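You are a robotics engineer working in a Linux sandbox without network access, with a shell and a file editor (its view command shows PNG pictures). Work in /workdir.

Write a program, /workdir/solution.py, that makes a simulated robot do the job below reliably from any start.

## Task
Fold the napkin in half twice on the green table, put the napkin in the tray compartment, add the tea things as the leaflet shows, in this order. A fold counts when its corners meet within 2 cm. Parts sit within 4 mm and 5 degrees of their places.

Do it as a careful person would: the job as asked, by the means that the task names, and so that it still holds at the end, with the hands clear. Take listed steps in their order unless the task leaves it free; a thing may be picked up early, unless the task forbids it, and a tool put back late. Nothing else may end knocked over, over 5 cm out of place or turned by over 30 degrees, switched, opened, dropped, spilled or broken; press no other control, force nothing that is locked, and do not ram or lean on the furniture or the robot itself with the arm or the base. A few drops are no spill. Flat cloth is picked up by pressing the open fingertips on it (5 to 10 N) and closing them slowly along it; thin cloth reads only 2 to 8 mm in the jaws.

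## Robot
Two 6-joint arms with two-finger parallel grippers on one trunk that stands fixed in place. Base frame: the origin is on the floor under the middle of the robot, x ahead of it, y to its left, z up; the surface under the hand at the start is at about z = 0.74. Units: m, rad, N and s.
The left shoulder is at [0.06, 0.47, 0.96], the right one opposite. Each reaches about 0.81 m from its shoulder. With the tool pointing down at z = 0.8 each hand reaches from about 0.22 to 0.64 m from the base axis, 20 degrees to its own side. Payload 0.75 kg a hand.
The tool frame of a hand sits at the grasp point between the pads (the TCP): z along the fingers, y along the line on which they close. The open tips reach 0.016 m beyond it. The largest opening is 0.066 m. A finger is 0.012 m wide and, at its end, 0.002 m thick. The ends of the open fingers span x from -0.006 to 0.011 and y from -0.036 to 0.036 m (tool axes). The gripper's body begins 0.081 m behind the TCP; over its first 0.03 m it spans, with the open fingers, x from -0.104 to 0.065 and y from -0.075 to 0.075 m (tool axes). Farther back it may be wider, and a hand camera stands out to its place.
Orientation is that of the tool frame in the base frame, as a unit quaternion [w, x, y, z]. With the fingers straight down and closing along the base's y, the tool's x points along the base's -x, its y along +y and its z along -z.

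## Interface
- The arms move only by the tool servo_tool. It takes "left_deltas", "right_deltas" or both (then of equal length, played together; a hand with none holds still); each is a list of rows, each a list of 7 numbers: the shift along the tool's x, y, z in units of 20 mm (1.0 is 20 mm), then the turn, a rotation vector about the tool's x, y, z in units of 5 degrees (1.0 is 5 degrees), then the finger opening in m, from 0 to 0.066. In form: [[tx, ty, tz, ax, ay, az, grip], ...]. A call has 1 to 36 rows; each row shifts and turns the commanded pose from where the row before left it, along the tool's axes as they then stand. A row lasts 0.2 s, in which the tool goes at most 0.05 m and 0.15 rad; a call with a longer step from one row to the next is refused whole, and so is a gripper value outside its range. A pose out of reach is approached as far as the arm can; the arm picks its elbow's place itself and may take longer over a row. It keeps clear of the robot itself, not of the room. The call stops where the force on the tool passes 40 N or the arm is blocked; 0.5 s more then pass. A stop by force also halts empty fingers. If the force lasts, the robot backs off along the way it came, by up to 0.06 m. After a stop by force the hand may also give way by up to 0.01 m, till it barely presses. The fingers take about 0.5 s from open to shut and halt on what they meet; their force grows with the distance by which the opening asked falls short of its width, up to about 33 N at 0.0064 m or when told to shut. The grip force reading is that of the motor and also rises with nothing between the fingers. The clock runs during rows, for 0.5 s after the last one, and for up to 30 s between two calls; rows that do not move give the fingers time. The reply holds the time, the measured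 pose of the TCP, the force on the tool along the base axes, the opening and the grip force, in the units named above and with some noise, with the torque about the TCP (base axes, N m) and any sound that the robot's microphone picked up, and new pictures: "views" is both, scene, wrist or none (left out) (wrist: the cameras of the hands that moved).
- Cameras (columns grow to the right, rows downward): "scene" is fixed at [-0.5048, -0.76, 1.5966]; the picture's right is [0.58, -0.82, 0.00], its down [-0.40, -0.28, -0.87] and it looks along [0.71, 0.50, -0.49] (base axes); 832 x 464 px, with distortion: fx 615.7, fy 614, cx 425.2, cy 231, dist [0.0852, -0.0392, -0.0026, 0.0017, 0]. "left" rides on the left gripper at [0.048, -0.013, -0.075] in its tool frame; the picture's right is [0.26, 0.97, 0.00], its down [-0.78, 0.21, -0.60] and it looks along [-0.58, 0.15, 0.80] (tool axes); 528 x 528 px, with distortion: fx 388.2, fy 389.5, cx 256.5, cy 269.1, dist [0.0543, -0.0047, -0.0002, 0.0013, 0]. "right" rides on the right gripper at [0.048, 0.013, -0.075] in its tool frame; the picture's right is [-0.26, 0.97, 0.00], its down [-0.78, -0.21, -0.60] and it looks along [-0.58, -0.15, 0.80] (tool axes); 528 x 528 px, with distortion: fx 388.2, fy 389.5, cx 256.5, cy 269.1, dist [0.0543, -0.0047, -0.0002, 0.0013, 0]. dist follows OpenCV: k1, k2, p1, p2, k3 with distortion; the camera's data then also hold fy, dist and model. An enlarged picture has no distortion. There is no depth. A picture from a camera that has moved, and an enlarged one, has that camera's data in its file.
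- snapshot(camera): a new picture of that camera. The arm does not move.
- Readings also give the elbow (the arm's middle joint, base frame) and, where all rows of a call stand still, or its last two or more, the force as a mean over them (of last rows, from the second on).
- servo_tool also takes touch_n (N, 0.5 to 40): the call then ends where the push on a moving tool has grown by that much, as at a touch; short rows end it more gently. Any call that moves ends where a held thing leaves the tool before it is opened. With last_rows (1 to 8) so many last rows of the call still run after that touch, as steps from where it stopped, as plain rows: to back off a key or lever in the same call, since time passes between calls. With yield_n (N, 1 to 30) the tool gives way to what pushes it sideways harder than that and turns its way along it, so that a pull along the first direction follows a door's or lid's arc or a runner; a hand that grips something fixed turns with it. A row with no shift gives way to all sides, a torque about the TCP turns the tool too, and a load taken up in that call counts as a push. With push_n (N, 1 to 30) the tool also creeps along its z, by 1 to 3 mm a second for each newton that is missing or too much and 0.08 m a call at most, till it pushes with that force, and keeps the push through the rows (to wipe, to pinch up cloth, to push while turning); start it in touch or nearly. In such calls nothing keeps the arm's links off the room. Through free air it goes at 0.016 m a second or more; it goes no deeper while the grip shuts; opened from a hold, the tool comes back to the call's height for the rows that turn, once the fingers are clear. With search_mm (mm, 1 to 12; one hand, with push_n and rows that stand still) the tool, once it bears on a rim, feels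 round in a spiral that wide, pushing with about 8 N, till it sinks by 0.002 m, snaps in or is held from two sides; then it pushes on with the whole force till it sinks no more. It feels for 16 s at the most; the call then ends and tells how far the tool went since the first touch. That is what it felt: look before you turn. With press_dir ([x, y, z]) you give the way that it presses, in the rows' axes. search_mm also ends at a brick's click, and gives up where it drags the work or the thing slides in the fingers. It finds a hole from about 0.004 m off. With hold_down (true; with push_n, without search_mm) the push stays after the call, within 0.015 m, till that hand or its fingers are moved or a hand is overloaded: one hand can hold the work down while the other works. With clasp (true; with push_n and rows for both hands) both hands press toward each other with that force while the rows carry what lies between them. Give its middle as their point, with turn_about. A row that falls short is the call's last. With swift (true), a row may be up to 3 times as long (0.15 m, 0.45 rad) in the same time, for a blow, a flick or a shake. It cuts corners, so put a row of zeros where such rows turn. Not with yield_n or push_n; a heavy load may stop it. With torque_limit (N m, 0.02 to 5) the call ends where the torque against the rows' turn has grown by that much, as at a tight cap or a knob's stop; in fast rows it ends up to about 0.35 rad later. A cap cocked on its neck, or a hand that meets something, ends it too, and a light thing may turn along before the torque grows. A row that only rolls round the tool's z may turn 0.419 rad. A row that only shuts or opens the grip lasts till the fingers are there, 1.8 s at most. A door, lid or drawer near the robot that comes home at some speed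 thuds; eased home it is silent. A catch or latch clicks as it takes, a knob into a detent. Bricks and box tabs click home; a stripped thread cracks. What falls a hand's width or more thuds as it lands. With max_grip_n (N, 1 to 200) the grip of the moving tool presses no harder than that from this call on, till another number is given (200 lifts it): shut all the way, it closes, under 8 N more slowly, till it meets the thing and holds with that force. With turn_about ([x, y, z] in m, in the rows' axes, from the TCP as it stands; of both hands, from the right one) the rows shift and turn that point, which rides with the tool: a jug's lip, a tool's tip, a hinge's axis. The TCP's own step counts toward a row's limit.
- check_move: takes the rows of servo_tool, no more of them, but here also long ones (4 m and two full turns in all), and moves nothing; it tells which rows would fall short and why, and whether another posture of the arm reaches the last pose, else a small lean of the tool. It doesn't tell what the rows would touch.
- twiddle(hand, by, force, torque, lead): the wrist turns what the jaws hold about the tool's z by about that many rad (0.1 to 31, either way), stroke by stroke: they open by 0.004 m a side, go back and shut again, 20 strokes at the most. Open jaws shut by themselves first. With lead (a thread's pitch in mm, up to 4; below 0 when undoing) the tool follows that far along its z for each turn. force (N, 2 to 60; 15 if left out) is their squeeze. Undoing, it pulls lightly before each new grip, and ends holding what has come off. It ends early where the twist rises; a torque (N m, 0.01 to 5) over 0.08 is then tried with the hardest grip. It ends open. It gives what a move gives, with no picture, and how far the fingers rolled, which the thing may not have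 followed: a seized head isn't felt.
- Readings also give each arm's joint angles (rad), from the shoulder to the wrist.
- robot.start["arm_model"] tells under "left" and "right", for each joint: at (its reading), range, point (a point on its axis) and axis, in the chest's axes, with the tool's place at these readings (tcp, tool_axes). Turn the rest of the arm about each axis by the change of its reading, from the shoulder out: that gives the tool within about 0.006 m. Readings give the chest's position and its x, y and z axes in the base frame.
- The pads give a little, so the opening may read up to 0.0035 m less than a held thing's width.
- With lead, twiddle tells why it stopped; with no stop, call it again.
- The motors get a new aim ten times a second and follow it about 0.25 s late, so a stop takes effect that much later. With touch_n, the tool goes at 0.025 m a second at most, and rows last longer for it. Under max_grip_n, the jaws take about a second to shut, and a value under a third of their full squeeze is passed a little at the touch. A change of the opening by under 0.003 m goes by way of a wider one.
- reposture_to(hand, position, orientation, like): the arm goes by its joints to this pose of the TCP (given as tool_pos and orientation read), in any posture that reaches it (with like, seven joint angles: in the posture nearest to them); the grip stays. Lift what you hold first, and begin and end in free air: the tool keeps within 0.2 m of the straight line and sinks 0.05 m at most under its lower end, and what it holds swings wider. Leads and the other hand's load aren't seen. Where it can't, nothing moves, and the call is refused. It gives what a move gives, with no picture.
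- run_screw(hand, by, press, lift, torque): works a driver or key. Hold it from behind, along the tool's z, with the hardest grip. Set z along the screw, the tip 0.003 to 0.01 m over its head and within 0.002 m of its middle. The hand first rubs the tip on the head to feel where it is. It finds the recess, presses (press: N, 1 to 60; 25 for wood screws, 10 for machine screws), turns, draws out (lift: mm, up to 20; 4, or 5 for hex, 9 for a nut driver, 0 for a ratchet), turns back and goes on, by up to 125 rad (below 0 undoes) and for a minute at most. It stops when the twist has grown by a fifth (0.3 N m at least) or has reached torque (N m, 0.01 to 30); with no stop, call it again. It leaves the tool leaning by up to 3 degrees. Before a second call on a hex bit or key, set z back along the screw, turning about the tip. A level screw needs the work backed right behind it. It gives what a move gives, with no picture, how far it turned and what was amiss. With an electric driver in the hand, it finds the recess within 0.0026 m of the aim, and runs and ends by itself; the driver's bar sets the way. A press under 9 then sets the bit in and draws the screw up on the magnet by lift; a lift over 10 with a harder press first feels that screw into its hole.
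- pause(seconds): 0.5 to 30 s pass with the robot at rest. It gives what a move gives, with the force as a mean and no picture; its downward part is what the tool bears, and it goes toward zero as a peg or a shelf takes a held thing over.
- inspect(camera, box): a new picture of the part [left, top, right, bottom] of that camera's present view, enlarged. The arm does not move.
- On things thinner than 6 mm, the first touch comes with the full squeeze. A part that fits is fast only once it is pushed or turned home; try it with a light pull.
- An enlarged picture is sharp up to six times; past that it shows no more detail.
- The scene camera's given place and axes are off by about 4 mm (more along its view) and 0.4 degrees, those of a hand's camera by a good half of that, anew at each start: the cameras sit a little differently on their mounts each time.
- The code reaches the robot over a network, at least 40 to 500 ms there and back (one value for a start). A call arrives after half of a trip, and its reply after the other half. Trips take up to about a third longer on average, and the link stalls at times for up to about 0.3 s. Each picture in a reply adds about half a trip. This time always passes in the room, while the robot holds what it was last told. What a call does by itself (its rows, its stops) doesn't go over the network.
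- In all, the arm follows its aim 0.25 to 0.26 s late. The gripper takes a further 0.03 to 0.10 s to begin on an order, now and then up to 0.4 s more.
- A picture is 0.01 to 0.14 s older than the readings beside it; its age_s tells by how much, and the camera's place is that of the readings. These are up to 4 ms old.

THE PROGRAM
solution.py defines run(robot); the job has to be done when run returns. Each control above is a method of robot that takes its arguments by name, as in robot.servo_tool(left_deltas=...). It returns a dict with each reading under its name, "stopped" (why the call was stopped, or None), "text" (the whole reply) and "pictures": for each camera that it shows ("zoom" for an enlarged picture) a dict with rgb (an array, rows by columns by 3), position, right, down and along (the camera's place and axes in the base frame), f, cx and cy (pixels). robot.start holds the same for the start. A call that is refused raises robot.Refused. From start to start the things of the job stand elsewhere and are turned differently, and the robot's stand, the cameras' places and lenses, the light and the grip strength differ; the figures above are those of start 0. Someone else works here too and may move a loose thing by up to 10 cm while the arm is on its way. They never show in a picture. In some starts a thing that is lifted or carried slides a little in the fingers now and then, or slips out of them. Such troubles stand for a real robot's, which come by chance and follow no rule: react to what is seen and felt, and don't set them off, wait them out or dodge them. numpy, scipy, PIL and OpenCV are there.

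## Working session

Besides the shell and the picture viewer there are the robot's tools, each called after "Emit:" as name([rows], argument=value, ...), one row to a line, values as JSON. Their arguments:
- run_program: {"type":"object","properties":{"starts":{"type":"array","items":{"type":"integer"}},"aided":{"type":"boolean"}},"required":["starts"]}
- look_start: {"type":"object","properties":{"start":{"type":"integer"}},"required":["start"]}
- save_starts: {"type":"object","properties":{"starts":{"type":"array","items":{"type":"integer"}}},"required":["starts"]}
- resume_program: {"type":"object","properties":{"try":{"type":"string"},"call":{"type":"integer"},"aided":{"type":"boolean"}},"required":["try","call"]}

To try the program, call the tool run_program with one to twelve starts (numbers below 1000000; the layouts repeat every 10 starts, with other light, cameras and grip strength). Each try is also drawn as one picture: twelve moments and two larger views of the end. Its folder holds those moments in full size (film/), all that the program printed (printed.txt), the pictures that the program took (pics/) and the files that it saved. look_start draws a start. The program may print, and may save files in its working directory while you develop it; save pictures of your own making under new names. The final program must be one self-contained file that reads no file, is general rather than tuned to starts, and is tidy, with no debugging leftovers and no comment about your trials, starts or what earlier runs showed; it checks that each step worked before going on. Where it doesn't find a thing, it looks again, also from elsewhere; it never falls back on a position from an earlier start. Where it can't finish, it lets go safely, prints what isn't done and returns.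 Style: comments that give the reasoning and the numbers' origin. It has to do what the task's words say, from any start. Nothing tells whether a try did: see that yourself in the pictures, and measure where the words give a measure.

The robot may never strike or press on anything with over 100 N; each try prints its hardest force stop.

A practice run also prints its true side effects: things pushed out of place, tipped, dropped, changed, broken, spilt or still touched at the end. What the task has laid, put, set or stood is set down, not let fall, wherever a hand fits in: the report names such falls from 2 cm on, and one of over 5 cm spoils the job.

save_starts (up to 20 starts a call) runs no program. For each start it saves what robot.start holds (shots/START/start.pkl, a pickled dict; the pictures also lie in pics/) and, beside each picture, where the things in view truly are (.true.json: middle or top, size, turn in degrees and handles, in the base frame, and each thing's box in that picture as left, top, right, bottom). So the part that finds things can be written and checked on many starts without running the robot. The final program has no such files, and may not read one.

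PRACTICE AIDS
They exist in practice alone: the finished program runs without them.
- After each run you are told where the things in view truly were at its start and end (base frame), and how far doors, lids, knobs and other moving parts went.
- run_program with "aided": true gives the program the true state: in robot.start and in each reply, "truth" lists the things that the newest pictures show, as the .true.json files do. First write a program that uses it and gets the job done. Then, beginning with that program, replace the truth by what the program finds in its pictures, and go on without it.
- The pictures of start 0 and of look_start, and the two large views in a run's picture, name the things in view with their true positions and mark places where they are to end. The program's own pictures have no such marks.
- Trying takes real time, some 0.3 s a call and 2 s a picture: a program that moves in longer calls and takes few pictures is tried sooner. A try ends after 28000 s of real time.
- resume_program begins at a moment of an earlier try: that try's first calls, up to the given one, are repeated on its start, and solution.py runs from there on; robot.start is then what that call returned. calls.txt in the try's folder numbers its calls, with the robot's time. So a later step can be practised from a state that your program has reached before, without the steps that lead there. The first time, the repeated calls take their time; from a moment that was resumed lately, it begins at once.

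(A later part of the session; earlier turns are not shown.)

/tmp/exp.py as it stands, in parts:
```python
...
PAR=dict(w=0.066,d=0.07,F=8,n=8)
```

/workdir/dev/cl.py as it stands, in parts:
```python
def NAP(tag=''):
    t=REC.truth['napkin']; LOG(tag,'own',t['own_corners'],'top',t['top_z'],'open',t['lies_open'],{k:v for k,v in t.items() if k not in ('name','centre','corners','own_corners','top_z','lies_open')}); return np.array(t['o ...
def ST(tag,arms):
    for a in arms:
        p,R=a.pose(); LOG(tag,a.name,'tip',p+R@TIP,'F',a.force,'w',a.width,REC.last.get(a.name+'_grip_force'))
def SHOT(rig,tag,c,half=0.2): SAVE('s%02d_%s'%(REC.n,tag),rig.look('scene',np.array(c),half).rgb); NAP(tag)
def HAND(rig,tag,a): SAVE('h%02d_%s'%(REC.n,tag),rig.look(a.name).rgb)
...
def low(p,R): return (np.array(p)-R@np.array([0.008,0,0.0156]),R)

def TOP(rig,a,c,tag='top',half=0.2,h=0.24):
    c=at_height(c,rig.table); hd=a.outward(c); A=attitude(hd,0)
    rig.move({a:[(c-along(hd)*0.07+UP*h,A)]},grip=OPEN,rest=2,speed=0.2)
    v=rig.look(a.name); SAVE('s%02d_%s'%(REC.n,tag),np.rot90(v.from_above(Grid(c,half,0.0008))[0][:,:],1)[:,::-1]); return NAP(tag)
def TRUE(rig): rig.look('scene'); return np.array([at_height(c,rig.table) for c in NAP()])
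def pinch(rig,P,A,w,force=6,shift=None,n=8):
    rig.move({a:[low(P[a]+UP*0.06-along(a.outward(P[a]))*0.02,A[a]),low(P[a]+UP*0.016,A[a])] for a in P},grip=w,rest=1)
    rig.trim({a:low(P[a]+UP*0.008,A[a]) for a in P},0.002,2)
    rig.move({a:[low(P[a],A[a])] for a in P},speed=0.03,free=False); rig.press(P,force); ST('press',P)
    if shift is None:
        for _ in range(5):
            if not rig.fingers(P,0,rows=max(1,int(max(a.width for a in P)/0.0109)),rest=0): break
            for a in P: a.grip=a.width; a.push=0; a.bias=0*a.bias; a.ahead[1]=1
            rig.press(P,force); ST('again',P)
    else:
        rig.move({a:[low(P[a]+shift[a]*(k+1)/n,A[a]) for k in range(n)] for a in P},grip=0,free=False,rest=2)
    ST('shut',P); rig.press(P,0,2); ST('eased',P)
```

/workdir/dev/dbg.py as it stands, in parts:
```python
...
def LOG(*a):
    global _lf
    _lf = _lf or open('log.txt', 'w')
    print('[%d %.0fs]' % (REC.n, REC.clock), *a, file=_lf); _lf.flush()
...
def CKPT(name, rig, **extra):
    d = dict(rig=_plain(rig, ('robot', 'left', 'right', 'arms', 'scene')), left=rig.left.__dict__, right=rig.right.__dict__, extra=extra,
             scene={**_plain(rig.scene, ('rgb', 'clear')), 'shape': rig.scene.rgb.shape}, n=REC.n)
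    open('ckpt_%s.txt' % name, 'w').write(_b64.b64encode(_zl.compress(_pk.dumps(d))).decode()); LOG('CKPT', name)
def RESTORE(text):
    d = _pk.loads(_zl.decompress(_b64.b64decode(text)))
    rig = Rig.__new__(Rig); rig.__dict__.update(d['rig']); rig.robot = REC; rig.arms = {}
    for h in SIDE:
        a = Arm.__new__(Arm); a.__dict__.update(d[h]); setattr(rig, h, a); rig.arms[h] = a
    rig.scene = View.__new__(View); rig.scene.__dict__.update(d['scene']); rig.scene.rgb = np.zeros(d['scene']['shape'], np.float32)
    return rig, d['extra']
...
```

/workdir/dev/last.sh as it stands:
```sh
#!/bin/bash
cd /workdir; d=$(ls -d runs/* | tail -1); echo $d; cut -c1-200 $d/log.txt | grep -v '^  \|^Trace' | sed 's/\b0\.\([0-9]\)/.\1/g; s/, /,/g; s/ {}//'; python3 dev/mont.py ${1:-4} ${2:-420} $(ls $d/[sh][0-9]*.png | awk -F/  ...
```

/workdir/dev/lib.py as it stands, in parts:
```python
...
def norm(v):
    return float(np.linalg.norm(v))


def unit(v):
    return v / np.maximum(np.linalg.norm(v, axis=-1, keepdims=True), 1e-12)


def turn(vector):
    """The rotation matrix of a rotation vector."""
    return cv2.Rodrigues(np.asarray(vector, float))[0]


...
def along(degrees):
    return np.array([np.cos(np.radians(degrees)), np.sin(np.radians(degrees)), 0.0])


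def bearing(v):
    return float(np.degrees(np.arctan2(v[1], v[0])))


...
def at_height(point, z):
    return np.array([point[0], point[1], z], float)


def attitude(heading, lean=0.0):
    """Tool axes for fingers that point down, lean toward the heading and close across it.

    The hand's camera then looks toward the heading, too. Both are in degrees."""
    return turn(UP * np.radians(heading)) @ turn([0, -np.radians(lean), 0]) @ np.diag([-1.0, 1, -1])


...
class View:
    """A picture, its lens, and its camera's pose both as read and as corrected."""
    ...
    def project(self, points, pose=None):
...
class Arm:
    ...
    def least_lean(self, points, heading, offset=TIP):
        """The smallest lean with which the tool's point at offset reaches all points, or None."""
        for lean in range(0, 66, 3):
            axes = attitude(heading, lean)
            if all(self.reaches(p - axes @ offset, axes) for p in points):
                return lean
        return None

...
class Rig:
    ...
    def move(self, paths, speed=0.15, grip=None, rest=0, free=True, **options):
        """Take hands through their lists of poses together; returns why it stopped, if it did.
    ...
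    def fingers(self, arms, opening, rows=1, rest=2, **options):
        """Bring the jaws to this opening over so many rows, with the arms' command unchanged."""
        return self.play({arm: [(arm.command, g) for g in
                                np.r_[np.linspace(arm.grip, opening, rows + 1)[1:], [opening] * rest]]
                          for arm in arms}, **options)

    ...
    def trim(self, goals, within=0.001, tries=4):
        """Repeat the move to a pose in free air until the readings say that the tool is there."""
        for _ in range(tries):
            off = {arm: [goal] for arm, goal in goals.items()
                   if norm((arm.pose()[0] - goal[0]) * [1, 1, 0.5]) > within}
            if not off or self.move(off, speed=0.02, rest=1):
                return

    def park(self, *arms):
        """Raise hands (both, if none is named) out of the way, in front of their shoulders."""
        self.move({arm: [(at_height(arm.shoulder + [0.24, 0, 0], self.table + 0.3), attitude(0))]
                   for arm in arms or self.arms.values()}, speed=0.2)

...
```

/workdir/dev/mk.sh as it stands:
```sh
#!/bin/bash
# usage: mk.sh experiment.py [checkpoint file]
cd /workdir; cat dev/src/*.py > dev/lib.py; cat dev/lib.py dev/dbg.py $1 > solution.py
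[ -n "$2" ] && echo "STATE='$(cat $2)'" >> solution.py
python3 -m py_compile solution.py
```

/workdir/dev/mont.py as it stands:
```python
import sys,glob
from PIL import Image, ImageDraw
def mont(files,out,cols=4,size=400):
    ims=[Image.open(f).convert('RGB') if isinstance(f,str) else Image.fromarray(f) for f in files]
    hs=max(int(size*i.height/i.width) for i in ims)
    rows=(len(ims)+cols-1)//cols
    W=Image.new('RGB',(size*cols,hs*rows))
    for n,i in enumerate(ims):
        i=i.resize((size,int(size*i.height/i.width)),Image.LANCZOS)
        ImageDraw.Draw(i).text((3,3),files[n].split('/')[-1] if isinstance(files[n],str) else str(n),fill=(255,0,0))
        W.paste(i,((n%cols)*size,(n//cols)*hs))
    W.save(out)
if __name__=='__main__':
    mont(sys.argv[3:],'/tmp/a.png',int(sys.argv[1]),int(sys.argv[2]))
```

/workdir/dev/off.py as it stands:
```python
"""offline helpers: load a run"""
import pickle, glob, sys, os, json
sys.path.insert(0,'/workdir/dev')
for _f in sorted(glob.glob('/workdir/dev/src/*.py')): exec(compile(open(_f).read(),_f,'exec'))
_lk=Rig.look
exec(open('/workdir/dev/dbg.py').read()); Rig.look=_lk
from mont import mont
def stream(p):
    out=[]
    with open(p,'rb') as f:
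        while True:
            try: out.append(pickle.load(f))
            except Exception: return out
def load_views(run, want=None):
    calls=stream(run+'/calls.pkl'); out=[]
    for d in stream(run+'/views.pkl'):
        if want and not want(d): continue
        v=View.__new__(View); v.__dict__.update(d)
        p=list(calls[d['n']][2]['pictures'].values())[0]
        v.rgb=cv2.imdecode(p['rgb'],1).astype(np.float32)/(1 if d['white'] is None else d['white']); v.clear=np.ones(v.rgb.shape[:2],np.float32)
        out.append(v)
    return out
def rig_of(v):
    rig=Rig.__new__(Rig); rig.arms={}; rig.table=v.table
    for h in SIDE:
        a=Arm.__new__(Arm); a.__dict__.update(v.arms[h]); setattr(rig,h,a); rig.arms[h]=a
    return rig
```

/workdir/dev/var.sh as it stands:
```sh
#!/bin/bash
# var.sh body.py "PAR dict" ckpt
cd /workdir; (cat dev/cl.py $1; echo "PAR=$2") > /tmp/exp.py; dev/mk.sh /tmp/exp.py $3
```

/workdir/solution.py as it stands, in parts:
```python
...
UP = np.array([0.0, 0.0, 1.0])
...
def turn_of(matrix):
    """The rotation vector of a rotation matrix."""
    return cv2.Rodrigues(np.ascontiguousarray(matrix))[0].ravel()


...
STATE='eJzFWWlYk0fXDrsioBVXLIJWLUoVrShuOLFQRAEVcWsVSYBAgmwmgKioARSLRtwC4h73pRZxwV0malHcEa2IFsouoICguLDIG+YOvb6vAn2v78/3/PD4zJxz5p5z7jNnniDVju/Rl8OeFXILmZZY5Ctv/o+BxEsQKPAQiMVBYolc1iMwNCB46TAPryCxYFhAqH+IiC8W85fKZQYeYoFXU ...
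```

Emit:
resume_program(try="016_start1", call=43, aided=true)

```text
start 1: the program ran to its end; ended at 99 s after 19 calls; force stops 0; side effects: none; picture: runs/019_start1/film.png
truly, at the start (base frame, m): napkin middle [0.474, 0.04, 0.74], its own corners [[0.306, 0.191, 0.74], [0.323, -0.128, 0.74], [0.642, -0.111, 0.74], [0.625, 0.208, 0.74]], 100% lying open; green table top [0.614, 0.0, 0.74], turned -90.0 degrees; tray compartment top [0.418, -0.315, 0.746], turned -90.0 degrees; pink tea beaker middle [0.69, 0.318, 0.785], turned -56.0 degrees; steel tea strainer middle [0.537, 0.449, 0.773], turned -92.0 degrees; panda lid middle [0.315, 0.407, 0.759], turned -72.0 degrees; green tea caddy middle [0.692, 0.176, 0.771], turned -94.0 degrees; yellow sugar pot middle [0.556, 0.322, 0.766], turned -77.0 degrees; yellow sugar lid middle [0.475, 0.318, 0.755], turned -106.0 degrees
truly, at the end (base frame, m): napkin middle [0.392, -0.077, 0.747], its own corners [[0.459, -0.014, 0.741], [0.455, -0.003, 0.744], [0.464, -0.005, 0.74], [0.471, -0.007, 0.746]], 22% lying open; green table top [0.614, 0.0, 0.74], turned -90.0 degrees; tray compartment top [0.418, -0.315, 0.746], turned -90.0 degrees; pink tea beaker middle [0.69, 0.318, 0.785], turned -56.0 degrees; steel tea strainer middle [0.537, 0.449, 0.773], turned -92.0 degrees; panda lid middle [0.315, 0.407, 0.759], turned -72.0 degrees; green tea caddy middle [0.692, 0.176, 0.771], turned -94.0 degrees; yellow sugar pot middle [0.556, 0.322, 0.766], turned -77.0 degrees; yellow sugar lid middle [0.475, 0.318, 0.755], turned -106.0 degrees; bamboo tea tray middle [0.466, -0.315, 0.752], turned -90.0 degrees
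```

```bash
cd /workdir && dev/last.sh 3 500
```

```text
runs/019_start1
[1 64s]  own [[.454,.158,.74],[.467,-.162,.74],[.471,-.163,.741],[.455,.157,.74]] top .753 open .47
[1 64s] -1.0
[6 72s] press right tip [ .3979 -.0039  .7426] F [14.8 18.  11.8] w .0656 .1
[7 80s] shut right tip [ .3967 -.0043  .7425] F [ 5.3  5.1 11.5] w .0022 11.0
[8 82s] eased right tip [ .3969 -.0024  .7448] F [-15.5 -20.    2.2] w .002 10.9
[10 82s] shut own [[.456,.123,.74],[.472,-.123,.74],[.478,-.122,.741],[.457,.12,.74]] top .769 open .37
[11 85s] up right tip [ .3963 -.0057  .8904] F [15.6 22.   .9] w .002 10.7
[12 85s] up own [[.462,.007,.763],[.459,-.01,.762],[.47,-.016,.767],[.463,.018,.771]] top .914 open .06
[13 91s] down right tip [ .4009 -.1245  .7514] F [1.7 2.7 5.2] w .002 10.8
[14 91s] down own [[.458,-.013,.741],[.454,-.002,.746],[.464,-.004,.74],[.471,-.008,.749]] top .773 open .21
[14 91s] CKPT down2
[18 98s] top own [[.459,-.014,.741],[.455,-.003,.744],[.464,-.005,.74],[.471,-.007,.746]] top .77 open .22
[19 98s] end own [[.459,-.014,.741],[.455,-.003,.744],[.464,-.005,.74],[.471,-.007,.746]] top .77 open .22
[19 98s] SPREAD [.0121 .0103 .0148 .01   .0166 .0094]
[19 98s] CKPT fold2
[19 98s] real time 262.78424644470215 cpu 1.02498227
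```

View /tmp/a.png

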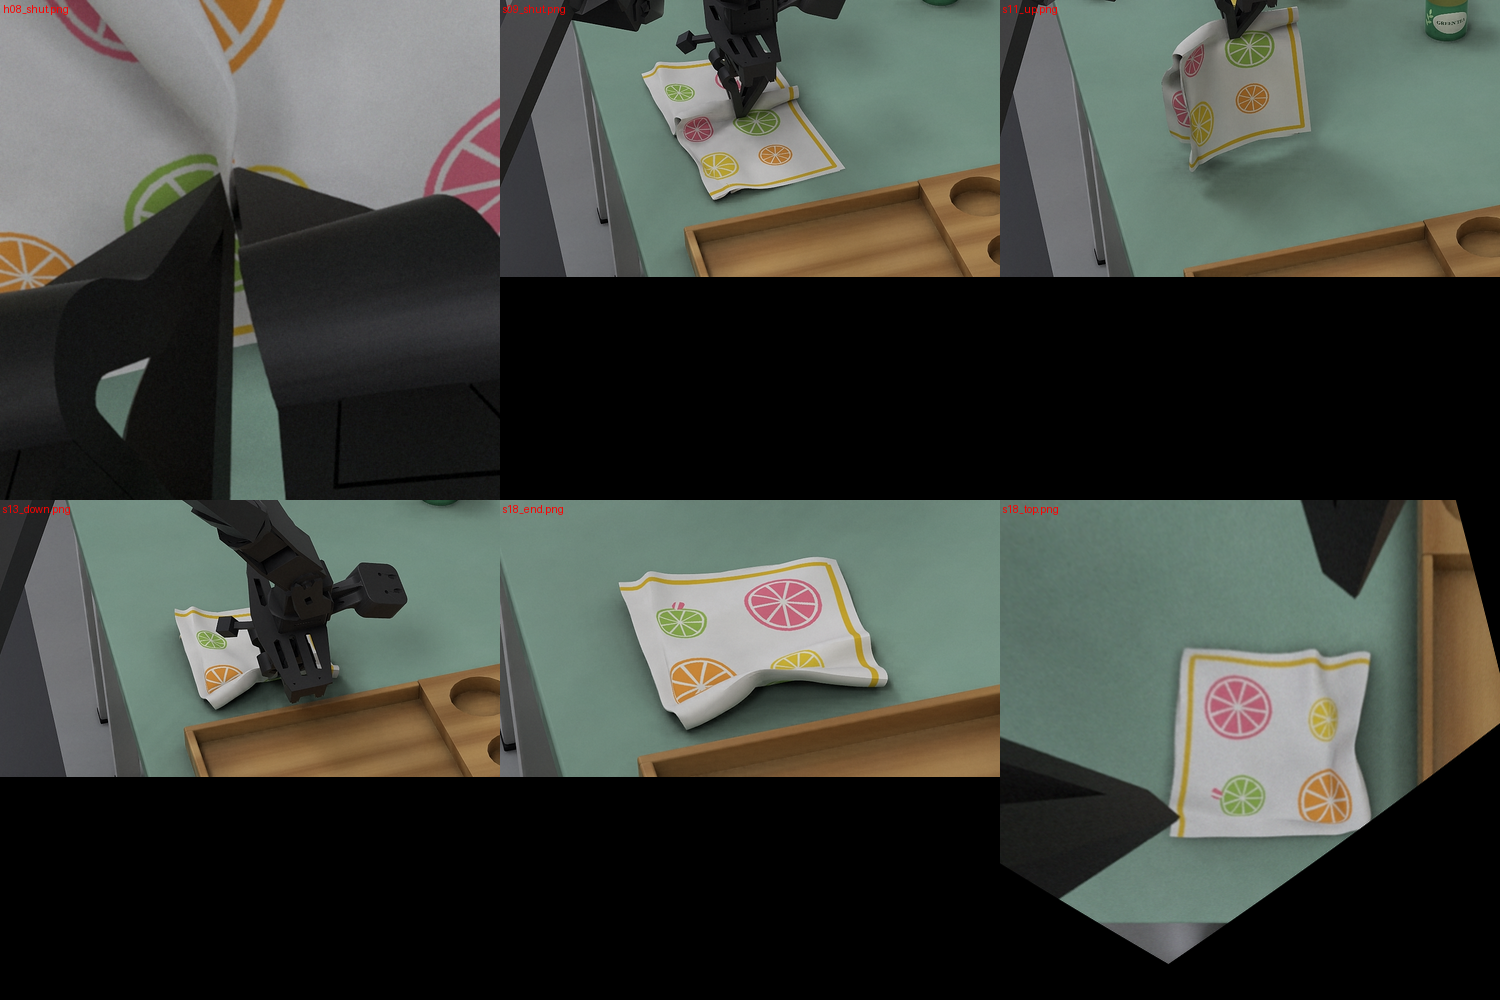

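```bash
cd /workdir && cat > dev/e14b.py <<'E'
def SP(C): LOG('SPREAD',(1000*np.linalg.norm(C[:,None]-C,axis=2)[np.triu_indices(4,1)]).round())
def main(robot):
    rig,ex=RESTORE(STATE); m=ex['middle']; L,R=rig.left,rig.right
    p=np.array([0.396,-0.1245,rig.table]); X=along(3)
    def at(q,r): return low(q,turn(X*np.radians(r))@attitude(3))
    rig.move({R:[at(p+[0,-0.03,0.07],20),at(p+[0,-0.005,0.02],20)]},grip=0.04,rest=1); rig.trim({R:at(p+[0,0,0.008],20)},0.002,2); ST('in',[R]); HAND(rig,'in',R)
    rig.fingers([R],0,rows=2,rest=0); ST('shut',[R]); HAND(rig,'shut',R)
    h=PAR['h']; q=np.array([0.418,-0.375,0.746])
    rig.move({R:[at(p+[0,-0.01,0.03],30),at(p+[0,-0.06,h],40),at(p+[0.01,-0.14,h],40)]},speed=0.07); ST('mid',[R]); SHOT(rig,'mid',p+[0,-0.1,0],0.14); SP(NAP())
    rig.move({R:[at(q+[0,0.02,h-0.01],35),at(q+[0,0,0.008],35)]},speed=0.07,rest=1); ST('down',[R]); SHOT(rig,'down',q+[0,0.06,0],0.14)
    rig.fingers([R],0.016,rows=2); rig.move({R:[at(q+[0,-0.03,0.04],35),at(q+[0,-0.03,0.12],0)]},speed=0.1); C=TOP(rig,R,q+[0,0.06,0]); SP(C);  SHOT(rig,'end',q+[0,0.06,0],0.14)
    CKPT('tray',rig,middle=m)
E
dev/var.sh dev/e14b.py "dict(h=0.055)" runs/019_start1/ckpt_fold2.txt
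```

```text
(no output)
```

Emit:
resume_program(try="019_start1", call=62, aided=true)

```text
start 1: the program ran to its end; ended at 125 s after 15 calls; force stops 0; side effects: none; picture: runs/020_start1/film.png
truly, at the start (base frame, m): napkin middle [0.474, 0.04, 0.74], its own corners [[0.306, 0.191, 0.74], [0.323, -0.128, 0.74], [0.642, -0.111, 0.74], [0.625, 0.208, 0.74]], 100% lying open; green table top [0.614, 0.0, 0.74], turned -90.0 degrees; tray compartment top [0.418, -0.315, 0.746], turned -90.0 degrees; pink tea beaker middle [0.69, 0.318, 0.785], turned -56.0 degrees; steel tea strainer middle [0.537, 0.449, 0.773], turned -92.0 degrees; panda lid middle [0.315, 0.407, 0.759], turned -72.0 degrees; green tea caddy middle [0.692, 0.176, 0.771], turned -94.0 degrees; yellow sugar pot middle [0.556, 0.322, 0.766], turned -77.0 degrees; yellow sugar lid middle [0.475, 0.318, 0.755], turned -106.0 degrees
truly, at the end (base frame, m): napkin middle [0.408, -0.327, 0.751], its own corners [[0.478, -0.256, 0.746], [0.47, -0.251, 0.75], [0.474, -0.25, 0.746], [0.49, -0.258, 0.752]], 22% lying open; green table top [0.614, 0.0, 0.74], turned -90.0 degrees; tray compartment top [0.418, -0.315, 0.746], turned -90.0 degrees; pink tea beaker middle [0.69, 0.318, 0.785], turned -56.0 degrees; steel tea strainer middle [0.537, 0.449, 0.773], turned -92.0 degrees; panda lid middle [0.315, 0.407, 0.759], turned -72.0 degrees; green tea caddy middle [0.692, 0.176, 0.771], turned -94.0 degrees; yellow sugar lid middle [0.475, 0.318, 0.755], turned -106.0 degrees; bamboo tea tray middle [0.466, -0.315, 0.752], turned -90.0 degrees
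```

```bash
cd /workdir && dev/last.sh 3 500
```

```text
runs/020_start1
[3 104s] in right tip [ .4022 -.1231  .7484] F [10.5 10.  -6.7] w .0399 .0
[5 111s] shut right tip [ .4019 -.1249  .7484] F [3.8 4.3 0. ] w .0022 7.7
[7 114s] mid right tip [ .4088 -.264   .7917] F [ 9.9  3.1 -8.4] w .0022 7.1
[8 114s] mid own [[.466,-.157,.744],[.458,-.148,.744],[.464,-.15,.74],[.477,-.155,.751]] top .811 open .21
[8 114s]  own [[.466,-.157,.744],[.458,-.148,.744],[.464,-.15,.74],[.477,-.155,.751]] top .811 open .21
[8 114s] SPREAD [12.  8. 13.  7. 21. 18.]
[9 118s] down right tip [ .4189 -.376   .7556] F [-10.3   1.8   5.8] w .0022 7.2
[10 118s] down own [[.478,-.256,.746],[.47,-.251,.75],[.474,-.25,.746],[.489,-.261,.75]] top .776 open .22
[14 124s] top own [[.478,-.256,.746],[.47,-.251,.75],[.474,-.25,.746],[.49,-.258,.752]] top .773 open .22
[14 124s] SPREAD [10.  7. 14.  6. 21. 19.]
[15 124s] end own [[.478,-.256,.746],[.47,-.251,.75],[.474,-.25,.746],[.49,-.258,.752]] top .773 open .22
[15 124s] CKPT tray
[15 124s] real time 208.781977891922 cpu 1.075164042
```

View /tmp/a.png

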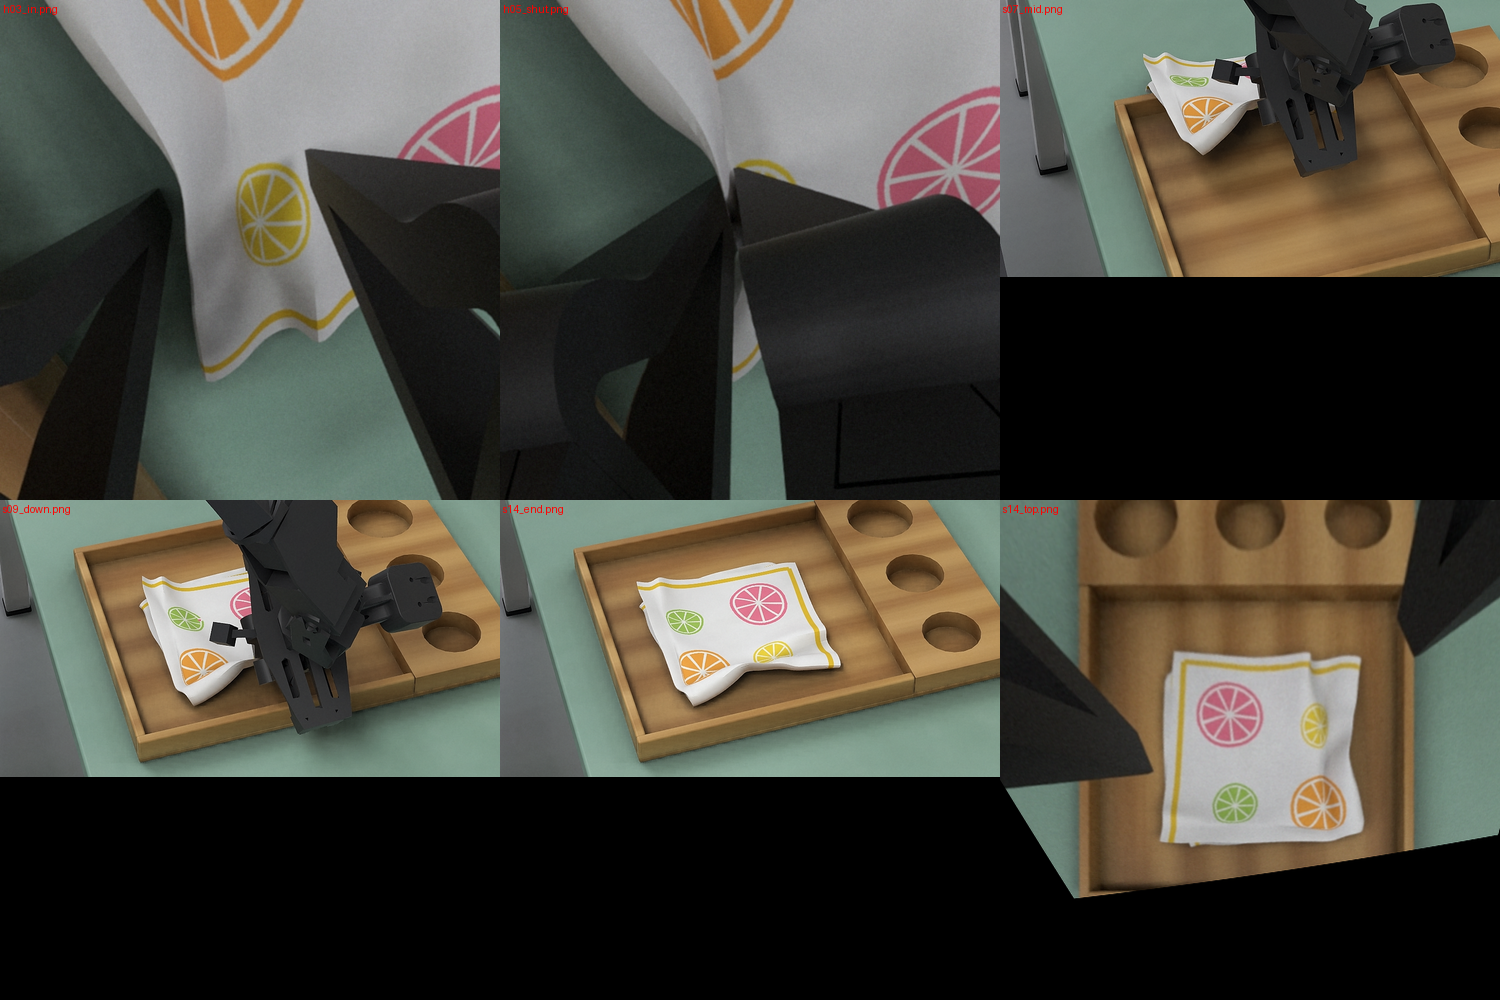

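```bash
cd /workdir && cat >> dev/cl.py <<'E'
def SP(C): LOG('SPREAD',(1000*np.linalg.norm(C[:,None]-C,axis=2)[np.triu_indices(4,1)]).round())
def CHECK(rig,goals):
    d={}
    for a,(p,R) in goals.items():
        p0,r=a.command; d[a.name+'_deltas']=[np.r_[r.T@(p-p0)/0.02,np.degrees(turn_of(r.T@R))/5,0.066].round(5).tolist()]
    return rig.robot.check_move(**d)['text']
E
cat > dev/e15b.py <<'E'
def main(robot):
    rig,ex=RESTORE(STATE); m=ex['middle']; L,R=rig.left,rig.right
    far=np.array([0.42,-0.01,0.80])
    rig.move({R:[low(far,attitude(0))]},rest=1)
    rig.move({L:[low(far+[-0.12,0.25,0.1],attitude(0,45)),low(far+[-0.14,0.0,0.02],attitude(0,45))]},rest=1); ST('',[L,R])
    for lean in (50,40,30,20):
        for sep in (0.12,0.10,0.08,0.06):
            LOG(lean,sep,CHECK(rig,{L:low(far-[sep,0,0],attitude(0,lean))})[:150].replace('\n',' '))
    SHOT(rig,'x',far+UP*0.08,0.25)
E
dev/var.sh dev/e15b.py "dict(h=0.055)" runs/007_start1/ckpt_cal.txt; sed -i 's/^    far=np.array(\[0.42/    L.push=R.push=0.; far=np.array([0.42/' solution.py
```

```text
(no output)
```

Emit:
resume_program(try="007_start1", call=22, aided=true)

```text
start 1: the program ran to its end; ended at 37 s after 19 calls; force stops 0; side effects: none; picture: runs/021_start1/film.png
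truly, at the start (base frame, m): napkin middle [0.474, 0.04, 0.74], its own corners [[0.306, 0.191, 0.74], [0.323, -0.128, 0.74], [0.642, -0.111, 0.74], [0.625, 0.208, 0.74]], 100% lying open; green table top [0.614, 0.0, 0.74], turned -90.0 degrees; tray compartment top [0.418, -0.315, 0.746], turned -90.0 degrees; pink tea beaker middle [0.69, 0.318, 0.785], turned -56.0 degrees; steel tea strainer middle [0.537, 0.449, 0.773], turned -92.0 degrees; panda lid middle [0.315, 0.407, 0.759], turned -72.0 degrees; green tea caddy middle [0.692, 0.176, 0.771], turned -94.0 degrees; yellow sugar pot middle [0.556, 0.322, 0.766], turned -77.0 degrees; yellow sugar lid middle [0.475, 0.318, 0.755], turned -106.0 degrees
truly, at the end (base frame, m): napkin middle [0.474, 0.04, 0.74], its own corners [[0.306, 0.191, 0.74], [0.323, -0.128, 0.74], [0.642, -0.111, 0.74], [0.625, 0.208, 0.74]], 100% lying open; green table top [0.614, 0.0, 0.74], turned -90.0 degrees; tray compartment top [0.418, -0.315, 0.746], turned -90.0 degrees; pink tea beaker middle [0.69, 0.318, 0.785], turned -56.0 degrees; steel tea strainer middle [0.537, 0.449, 0.773], turned -92.0 degrees; panda lid middle [0.315, 0.407, 0.759], turned -72.0 degrees; green tea caddy middle [0.692, 0.176, 0.771], turned -94.0 degrees; yellow sugar pot middle [0.556, 0.322, 0.766], turned -77.0 degrees; yellow sugar lid middle [0.475, 0.318, 0.755], turned -106.0 degrees; bamboo tea tray middle [0.466, -0.315, 0.752], turned -90.0 degrees
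```

```bash
cd /workdir && dev/last.sh 1 900
```

```text
runs/021_start1
[2 34s]  left tip [ .2867 -.0086  .8244] F [-1.4 14.9  2.9] w .066 .0
[2 34s]  right tip [ .4293 -.0088  .8054] F [-6.8 -9.4  2.3] w .066 .1
[3 34s] 50 .12 every row is in reach
[4 34s] 50 .1 every row is in reach
[5 34s] 50 .08 every row is in reach
[6 34s] 50 .06 every row is in reach
[7 34s] 40 .12 every row is in reach
[8 34s] 40 .1 every row is in reach
[9 34s] 40 .08 every row is in reach
[10 34s] 40 .06 every row is in reach
[11 34s] 30 .12 every row is in reach
[12 34s] 30 .1 every row is in reach
[13 34s] 30 .08 every row is in reach
[14 34s] 30 .06 every row is in reach
[15 34s] 20 .12 every row is in reach
[16 34s] 20 .1 every row is in reach
[17 34s] 20 .08 every row is in reach
[18 34s] 20 .06 left hand would fall short: row 1 (row 1: the arm would meet the other arm; short by .014 m and .07 rad; no clear posture reaches the last pose from
[19 34s] x own [[.306,.191,.74],[.323,-.128,.74],[.642,-.111,.74],[.625,.208,.74]] top .74 open 1.0
[19 34s] real time 14.369623184204102 cpu .429858713
```

View /tmp/a.png

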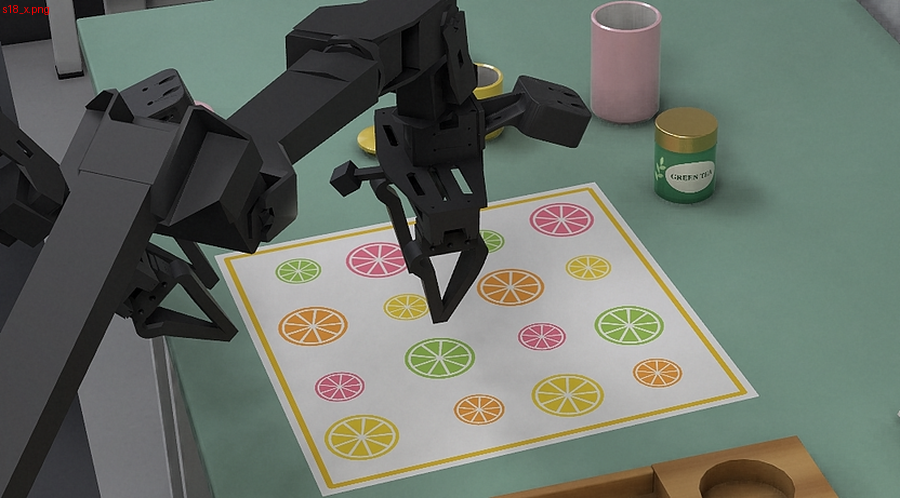

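```bash
cd /workdir && cat > dev/e16b.py <<'E'
def main(robot):
    rig,ex=RESTORE(STATE); m=ex['middle']; L,R=rig.left,rig.right; w=PAR['w']; C=TRUE(rig)
    ey=unit(at_height(C[0]+C[3]-C[1]-C[2],0)); ex_=np.cross(ey,UP); c=at_height(C.mean(0),rig.table); hd=bearing(ex_)
    P={R:c-ex_*0.035,L:c-ex_*0.13}; lean=R.least_lean([P[R]-UP*0.01],hd); LOG(lean)
    A={R:attitude(hd,lean),L:attitude(hd,lean+33)}; H=0.16-w/2; c=c-ex_*0.08
    rig.move({R:[low(P[R]+UP*0.06,A[R])]}); rig.move({L:[low(P[L]+[-0.03,0.25,0.15],A[L]),low(P[L]+[-0.03,0,0.06],A[L])]})
    pinch(rig,P,A,w,PAR['F']); HAND(rig,'shut',R); HAND(rig,'shut',L); SHOT(rig,'shut',c)
    def way(a,d,h,r): return low(P[a]+ey*(0.11-d)+UP*h,turn(ex_*np.radians(r))@A[a])
    rig.move({a:[way(a,0.11,0.08,0),way(a,0.08,H+0.02,10),way(a,0.02,H+0.02,25)] for a in P},speed=0.07,rest=2); ST('up',P); SHOT(rig,'up',c+UP*0.05)
    rig.move({a:[way(a,*x) for x in((0.05,H-0.005,22),(0.09,H-0.05,20),(0.14,0.035,20),(0.16,0.008,18))] for a in P},speed=0.07,rest=1); ST('down',P); SHOT(rig,'down',c)
    rig.fingers(P,0.02,rows=2)
    rig.move({a:[way(a,*x) for x in((0.172,0.045,18),(0.15,0.1,0))] for a in P},speed=0.1)
    rig.move({L:[low(P[L]+[-0.03,0,0.1],A[L]),low(P[L]+[-0.03,0.25,0.15],A[L])]}); rig.park(L); C=TOP(rig,R,c+ey*0.02); SHOT(rig,'end',c+ey*0.02,half=0.12)
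    SP(C); CKPT('fold2',rig,middle=m)
E
sed -i 's/low(P\[a\]+UP\*0.06-along(a.outward(P\[a\]))\*0.02,A\[a\])/low(P[a]+UP*0.05,A[a])/' dev/cl.py
dev/var.sh dev/e16b.py "dict(w=0.066,F=8)" runs/016_start1/ckpt_fold1.txt
```

```text
(no output)
```

Emit:
resume_program(try="016_start1", call=43, aided=true)

```text
start 1: the program ran to its end; ended at 92 s after 14 calls; force stops 0; side effects: tea napkin is still touched; picture: runs/022_start1/film.png
truly, at the start (base frame, m): napkin middle [0.474, 0.04, 0.74], its own corners [[0.306, 0.191, 0.74], [0.323, -0.128, 0.74], [0.642, -0.111, 0.74], [0.625, 0.208, 0.74]], 100% lying open; green table top [0.614, 0.0, 0.74], turned -90.0 degrees; tray compartment top [0.418, -0.315, 0.746], turned -90.0 degrees; pink tea beaker middle [0.69, 0.318, 0.785], turned -56.0 degrees; steel tea strainer middle [0.537, 0.449, 0.773], turned -92.0 degrees; panda lid middle [0.315, 0.407, 0.759], turned -72.0 degrees; green tea caddy middle [0.692, 0.176, 0.771], turned -94.0 degrees; yellow sugar pot middle [0.556, 0.322, 0.766], turned -77.0 degrees; yellow sugar lid middle [0.475, 0.318, 0.755], turned -106.0 degrees
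truly, at the end (base frame, m): napkin middle [0.385, 0.085, 0.838], its own corners [[0.451, 0.098, 0.761], [0.46, 0.087, 0.768], [0.466, 0.074, 0.767], [0.456, 0.111, 0.768]], 6% lying open; green table top [0.614, 0.0, 0.74], turned -90.0 degrees; tray compartment top [0.418, -0.315, 0.746], turned -90.0 degrees; pink tea beaker middle [0.69, 0.318, 0.785], turned -56.0 degrees; green tea caddy middle [0.692, 0.176, 0.771], turned -94.0 degrees; yellow sugar pot middle [0.556, 0.322, 0.766], turned -77.0 degrees; yellow sugar lid middle [0.475, 0.318, 0.755], turned -106.0 degrees; bamboo tea tray middle [0.466, -0.315, 0.752], turned -90.0 degrees
e
    raise Trouble(f"the {self.name} hand can't reach {np.round(position, 3)}")
<run_path>.Trouble: the left hand can't reach [ 0.332 -0.064  0.766]
```

```bash
cd /workdir && dev/last.sh 4 420
```

```text
runs/022_start1
[1 64s]  own [[.454,.158,.74],[.467,-.162,.74],[.471,-.163,.741],[.455,.157,.74]] top .753 open .47
[1 64s] 3
[7 77s] press right tip [ .4322 -.0043  .7426] F [-5.1 -6.7 16.3] w .066 .2
[7 77s] press left tip [ .3384 -.0107  .7461] F [-2.7  3.6 14.9] w .066 .0
[8 85s] shut right tip [ .4321 -.0044  .7426] F [ 1.  -.2 16.3] w .0026 5.3
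[8 85s] shut left tip [ .3397 -.0108  .7461] F [-.3 -.8 13.2] w .0026 8.6
[9 86s] eased right tip [ .432  -.0044  .7428] F [ -8.9 -11.7   8.2] w .0024 4.8
[9 86s] eased left tip [ .3397 -.0107  .7463] F [-.6  .4  5.7] w .0024 8.5
[12 86s] shut own [[.458,.119,.74],[.471,-.121,.74],[.475,-.124,.741],[.458,.118,.743]] top .767 open .36
[13 92s] up right tip [.4282 .0849 .8894] F [-14.  -17.4  -.9] w .0024 4.7
[13 92s] up left tip [.3335 .081  .8873] F [  5.8 -16.4  -3.8] w .0024 9.3
[14 92s] up own [[.451,.095,.761],[.46,.085,.768],[.466,.071,.767],[.457,.107,.768]] top .91 open .06
[14 92s] Traceback (most recent call last):
<run_path>.Trouble: the left hand can't reach [ .332 -.064  .766]

[14 92s] real time 258.28516840934753 cpu .920867579
```

View /tmp/a.png

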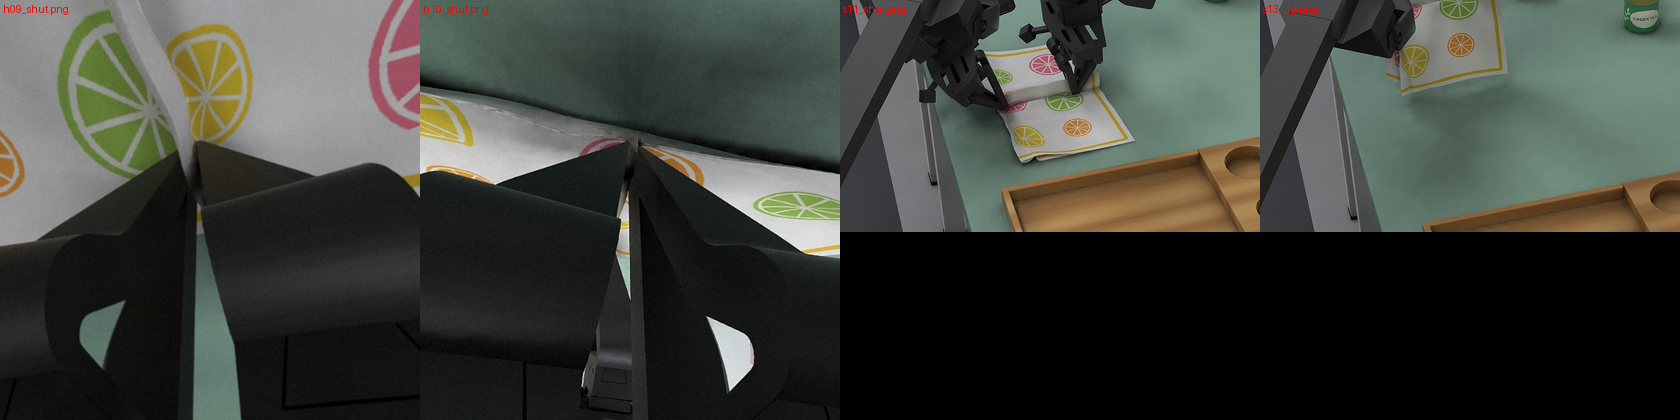

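```bash
cd /workdir && python3 - <<'E'
s=open('dev/e16b.py').read()
s=s.replace("np.radians(r))@A[a])","np.radians(r if a is R else 0))@A[a])").replace("L:c-ex_*0.13}","L:c-ex_*0.125}").replace("R:c-ex_*0.035","R:c-ex_*0.03").replace("SHOT(rig,'up',c+UP*0.05)","CKPT('up',rig,middle=m)").replace(" HAND(rig,'shut',R); HAND(rig,'shut',L); SHOT(rig,'shut',c)","")
s+='''
    p=P[R]-ex_*0.045-ey*0.05; X=ex_
    def at(q,r): return low(q,turn(X*np.radians(r))@attitude(3))
    rig.move({R:[at(p+[0,-0.03,0.07],20),at(p+[0,-0.005,0.02],20)]},grip=0.045,rest=1); rig.trim({R:at(p+[0,0,0.008],20)},0.002,2); ST('in',[R]); HAND(rig,'in',R)
    rig.fingers([R],0,rows=2,rest=0); ST('shut',[R])
    h=0.04; q=np.array([0.425,-0.375,0.746])
    rig.move({R:[at(p+[0,-0.02,0.02],35),at(p+[0.01,-0.08,h],40),at(p+[0.02,-0.16,h],40),at(q+[0,0.02,h-0.01],40),at(q+[0,0,0.008],40)]},speed=0.07,rest=1); ST('down',[R])
    rig.fingers([R],0.016,rows=2); rig.move({R:[at(q+[0,-0.03,0.04],40),at(q+[0,-0.03,0.12],0)]},speed=0.1); C=TOP(rig,R,q+[0,0.06,0]); SP(C);  SHOT(rig,'end',q+[0,0.06,0],0.14)
    CKPT('tray',rig,middle=m)
'''
open('dev/e16b.py','w').write(s)
E
dev/var.sh dev/e16b.py "dict(w=0.066,F=8)" runs/016_start1/ckpt_fold1.txt
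```

```text
(no output)
```

Emit:
resume_program(try="016_start1", call=43, aided=true)

```text
start 1: the program ran to its end; ended at 87 s after 9 calls; force stops 0; side effects: tea napkin is still touched; picture: runs/023_start1/film.png
truly, at the start (base frame, m): napkin middle [0.474, 0.04, 0.74], its own corners [[0.306, 0.191, 0.74], [0.323, -0.128, 0.74], [0.642, -0.111, 0.74], [0.625, 0.208, 0.74]], 100% lying open; green table top [0.614, 0.0, 0.74], turned -90.0 degrees; tray compartment top [0.418, -0.315, 0.746], turned -90.0 degrees; pink tea beaker middle [0.69, 0.318, 0.785], turned -56.0 degrees; steel tea strainer middle [0.537, 0.449, 0.773], turned -92.0 degrees; panda lid middle [0.315, 0.407, 0.759], turned -72.0 degrees; green tea caddy middle [0.692, 0.176, 0.771], turned -94.0 degrees; yellow sugar pot middle [0.556, 0.322, 0.766], turned -77.0 degrees; yellow sugar lid middle [0.475, 0.318, 0.755], turned -106.0 degrees
truly, at the end (base frame, m): napkin middle [0.39, -0.005, 0.744], its own corners [[0.456, 0.123, 0.74], [0.468, -0.123, 0.74], [0.476, -0.119, 0.743], [0.457, 0.119, 0.742]], 35% lying open; green table top [0.614, 0.0, 0.74], turned -90.0 degrees; tray compartment top [0.418, -0.315, 0.746], turned -90.0 degrees; pink tea beaker middle [0.69, 0.318, 0.785], turned -56.0 degrees; steel tea strainer middle [0.537, 0.449, 0.773], turned -92.0 degrees; panda lid middle [0.315, 0.407, 0.759], turned -72.0 degrees; green tea caddy middle [0.692, 0.176, 0.771], turned -94.0 degrees; yellow sugar pot middle [0.556, 0.322, 0.766], turned -77.0 degrees; yellow sugar lid middle [0.475, 0.318, 0.755], turned -106.0 degrees; bamboo tea tray middle [0.466, -0.315, 0.752], turned -90.0 degrees
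lve
    raise Trouble(f"the {self.name} hand can't reach {np.round(position, 3)}")
<run_path>.Trouble: the right hand can't reach [0.435 0.08  0.903]
```

```bash
cd /workdir && dev/last.sh 3 500
```

```text
runs/023_start1
[1 64s]  own [[.454,.158,.74],[.467,-.162,.74],[.471,-.163,.741],[.455,.157,.74]] top .753 open .47
[1 64s] 3
[7 76s] press right tip [ .4367 -.0033  .7426] F [-5.2 -6.5 15.5] w .066 .0
[7 76s] press left tip [ .3426 -.0093  .7457] F [ 0.  -5.7 15.1] w .066 .0
[8 85s] shut right tip [ .4369 -.0036  .7426] F [-5.3 -6.1 15.6] w .0024 6.8
[8 85s] shut left tip [ .344  -.0088  .746 ] F [ .2 -6.6 15.1] w .0022 15.7
[9 87s] eased right tip [ .4374 -.0028  .7425] F [10.9 14.6 10.3] w .0024 6.2
[9 87s] eased left tip [ .3441 -.0085  .7461] F [ 1.8 -9.1  6.9] w .002 15.4
[9 87s] Traceback (most recent call last):
<run_path>.Trouble: the right hand can't reach [.435 .08  .903]

[9 87s] real time 118.70929336547852 cpu .509047786ls: cannot access 'runs/023_start1/[sh][0-9]*.png': No such file or directory
Traceback (most recent call last):
  File "/workdir/dev/mont.py", line 14, in <module>
    mont(sys.argv[3:],'/tmp/a.png',int(sys.argv[1]),int(sys.argv[2]))
    ~~~~^^^^^^^^^^^^^^^^^^^^^^^^^^^^^^^^^^^^^^^^^^^^^^^^^^^^^^^^^^^^^
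  File "/workdir/dev/mont.py", line 5, in mont
    hs=max(int(size*i.height/i.width) for i in ims)
ValueError: max() iterable argument is empty
```

View /tmp/a.png

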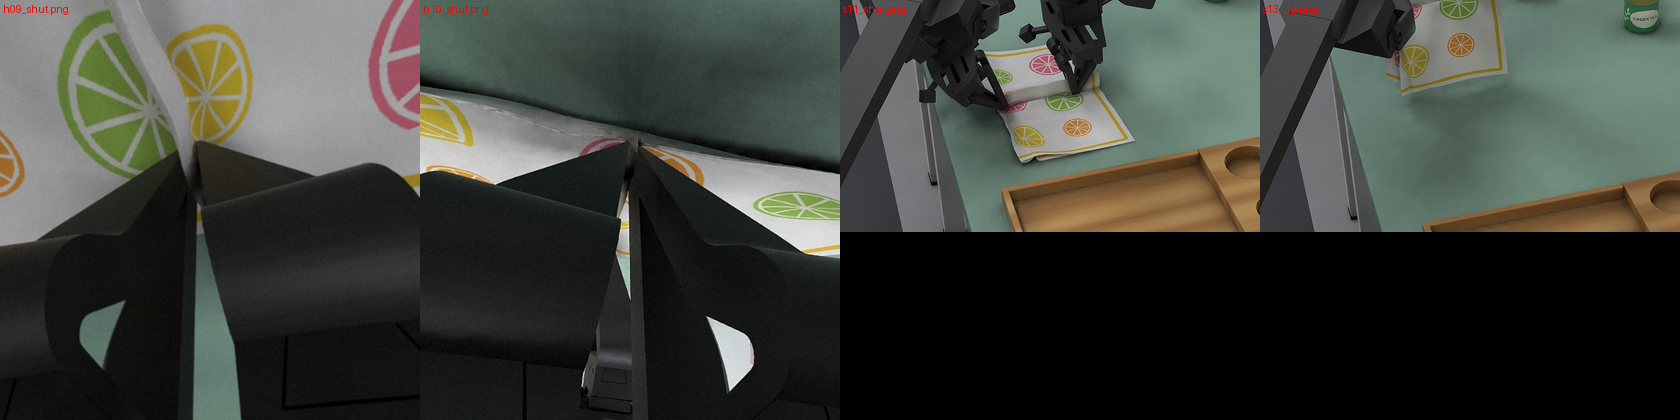

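```bash
cd /workdir && cat > /tmp/t.py <<'E'
exec(open('/workdir/dev/off.py').read())
ims=[]
for k in (0,1,3,5,8,9):
    s=pickle.load(open('shots/%d/start.pkl'%k,'rb')); v=View('scene',s['pictures']['scene']); im=(255*(v.rgb/255)**0.6).astype(np.uint8)
    for x,c in ((0.15,(255,0,0)),(0.20,(255,255,0))):
        cv2.polylines(im,[v.project([[x,y,0.893] for y in np.linspace(-.6,.6,9)]).astype(np.int32)],False,c,1)
    for y in (-.47,.47):
        for z in (0.893,0.74): cv2.circle(im,tuple(v.project([0.06,y,z]).astype(int).tolist()),3,(0,255,255),-1)
    ims.append(im)
mont(ims,'/tmp/a.png',2,832)
E
python3 /tmp/t.py
```

```text
(no output)
```

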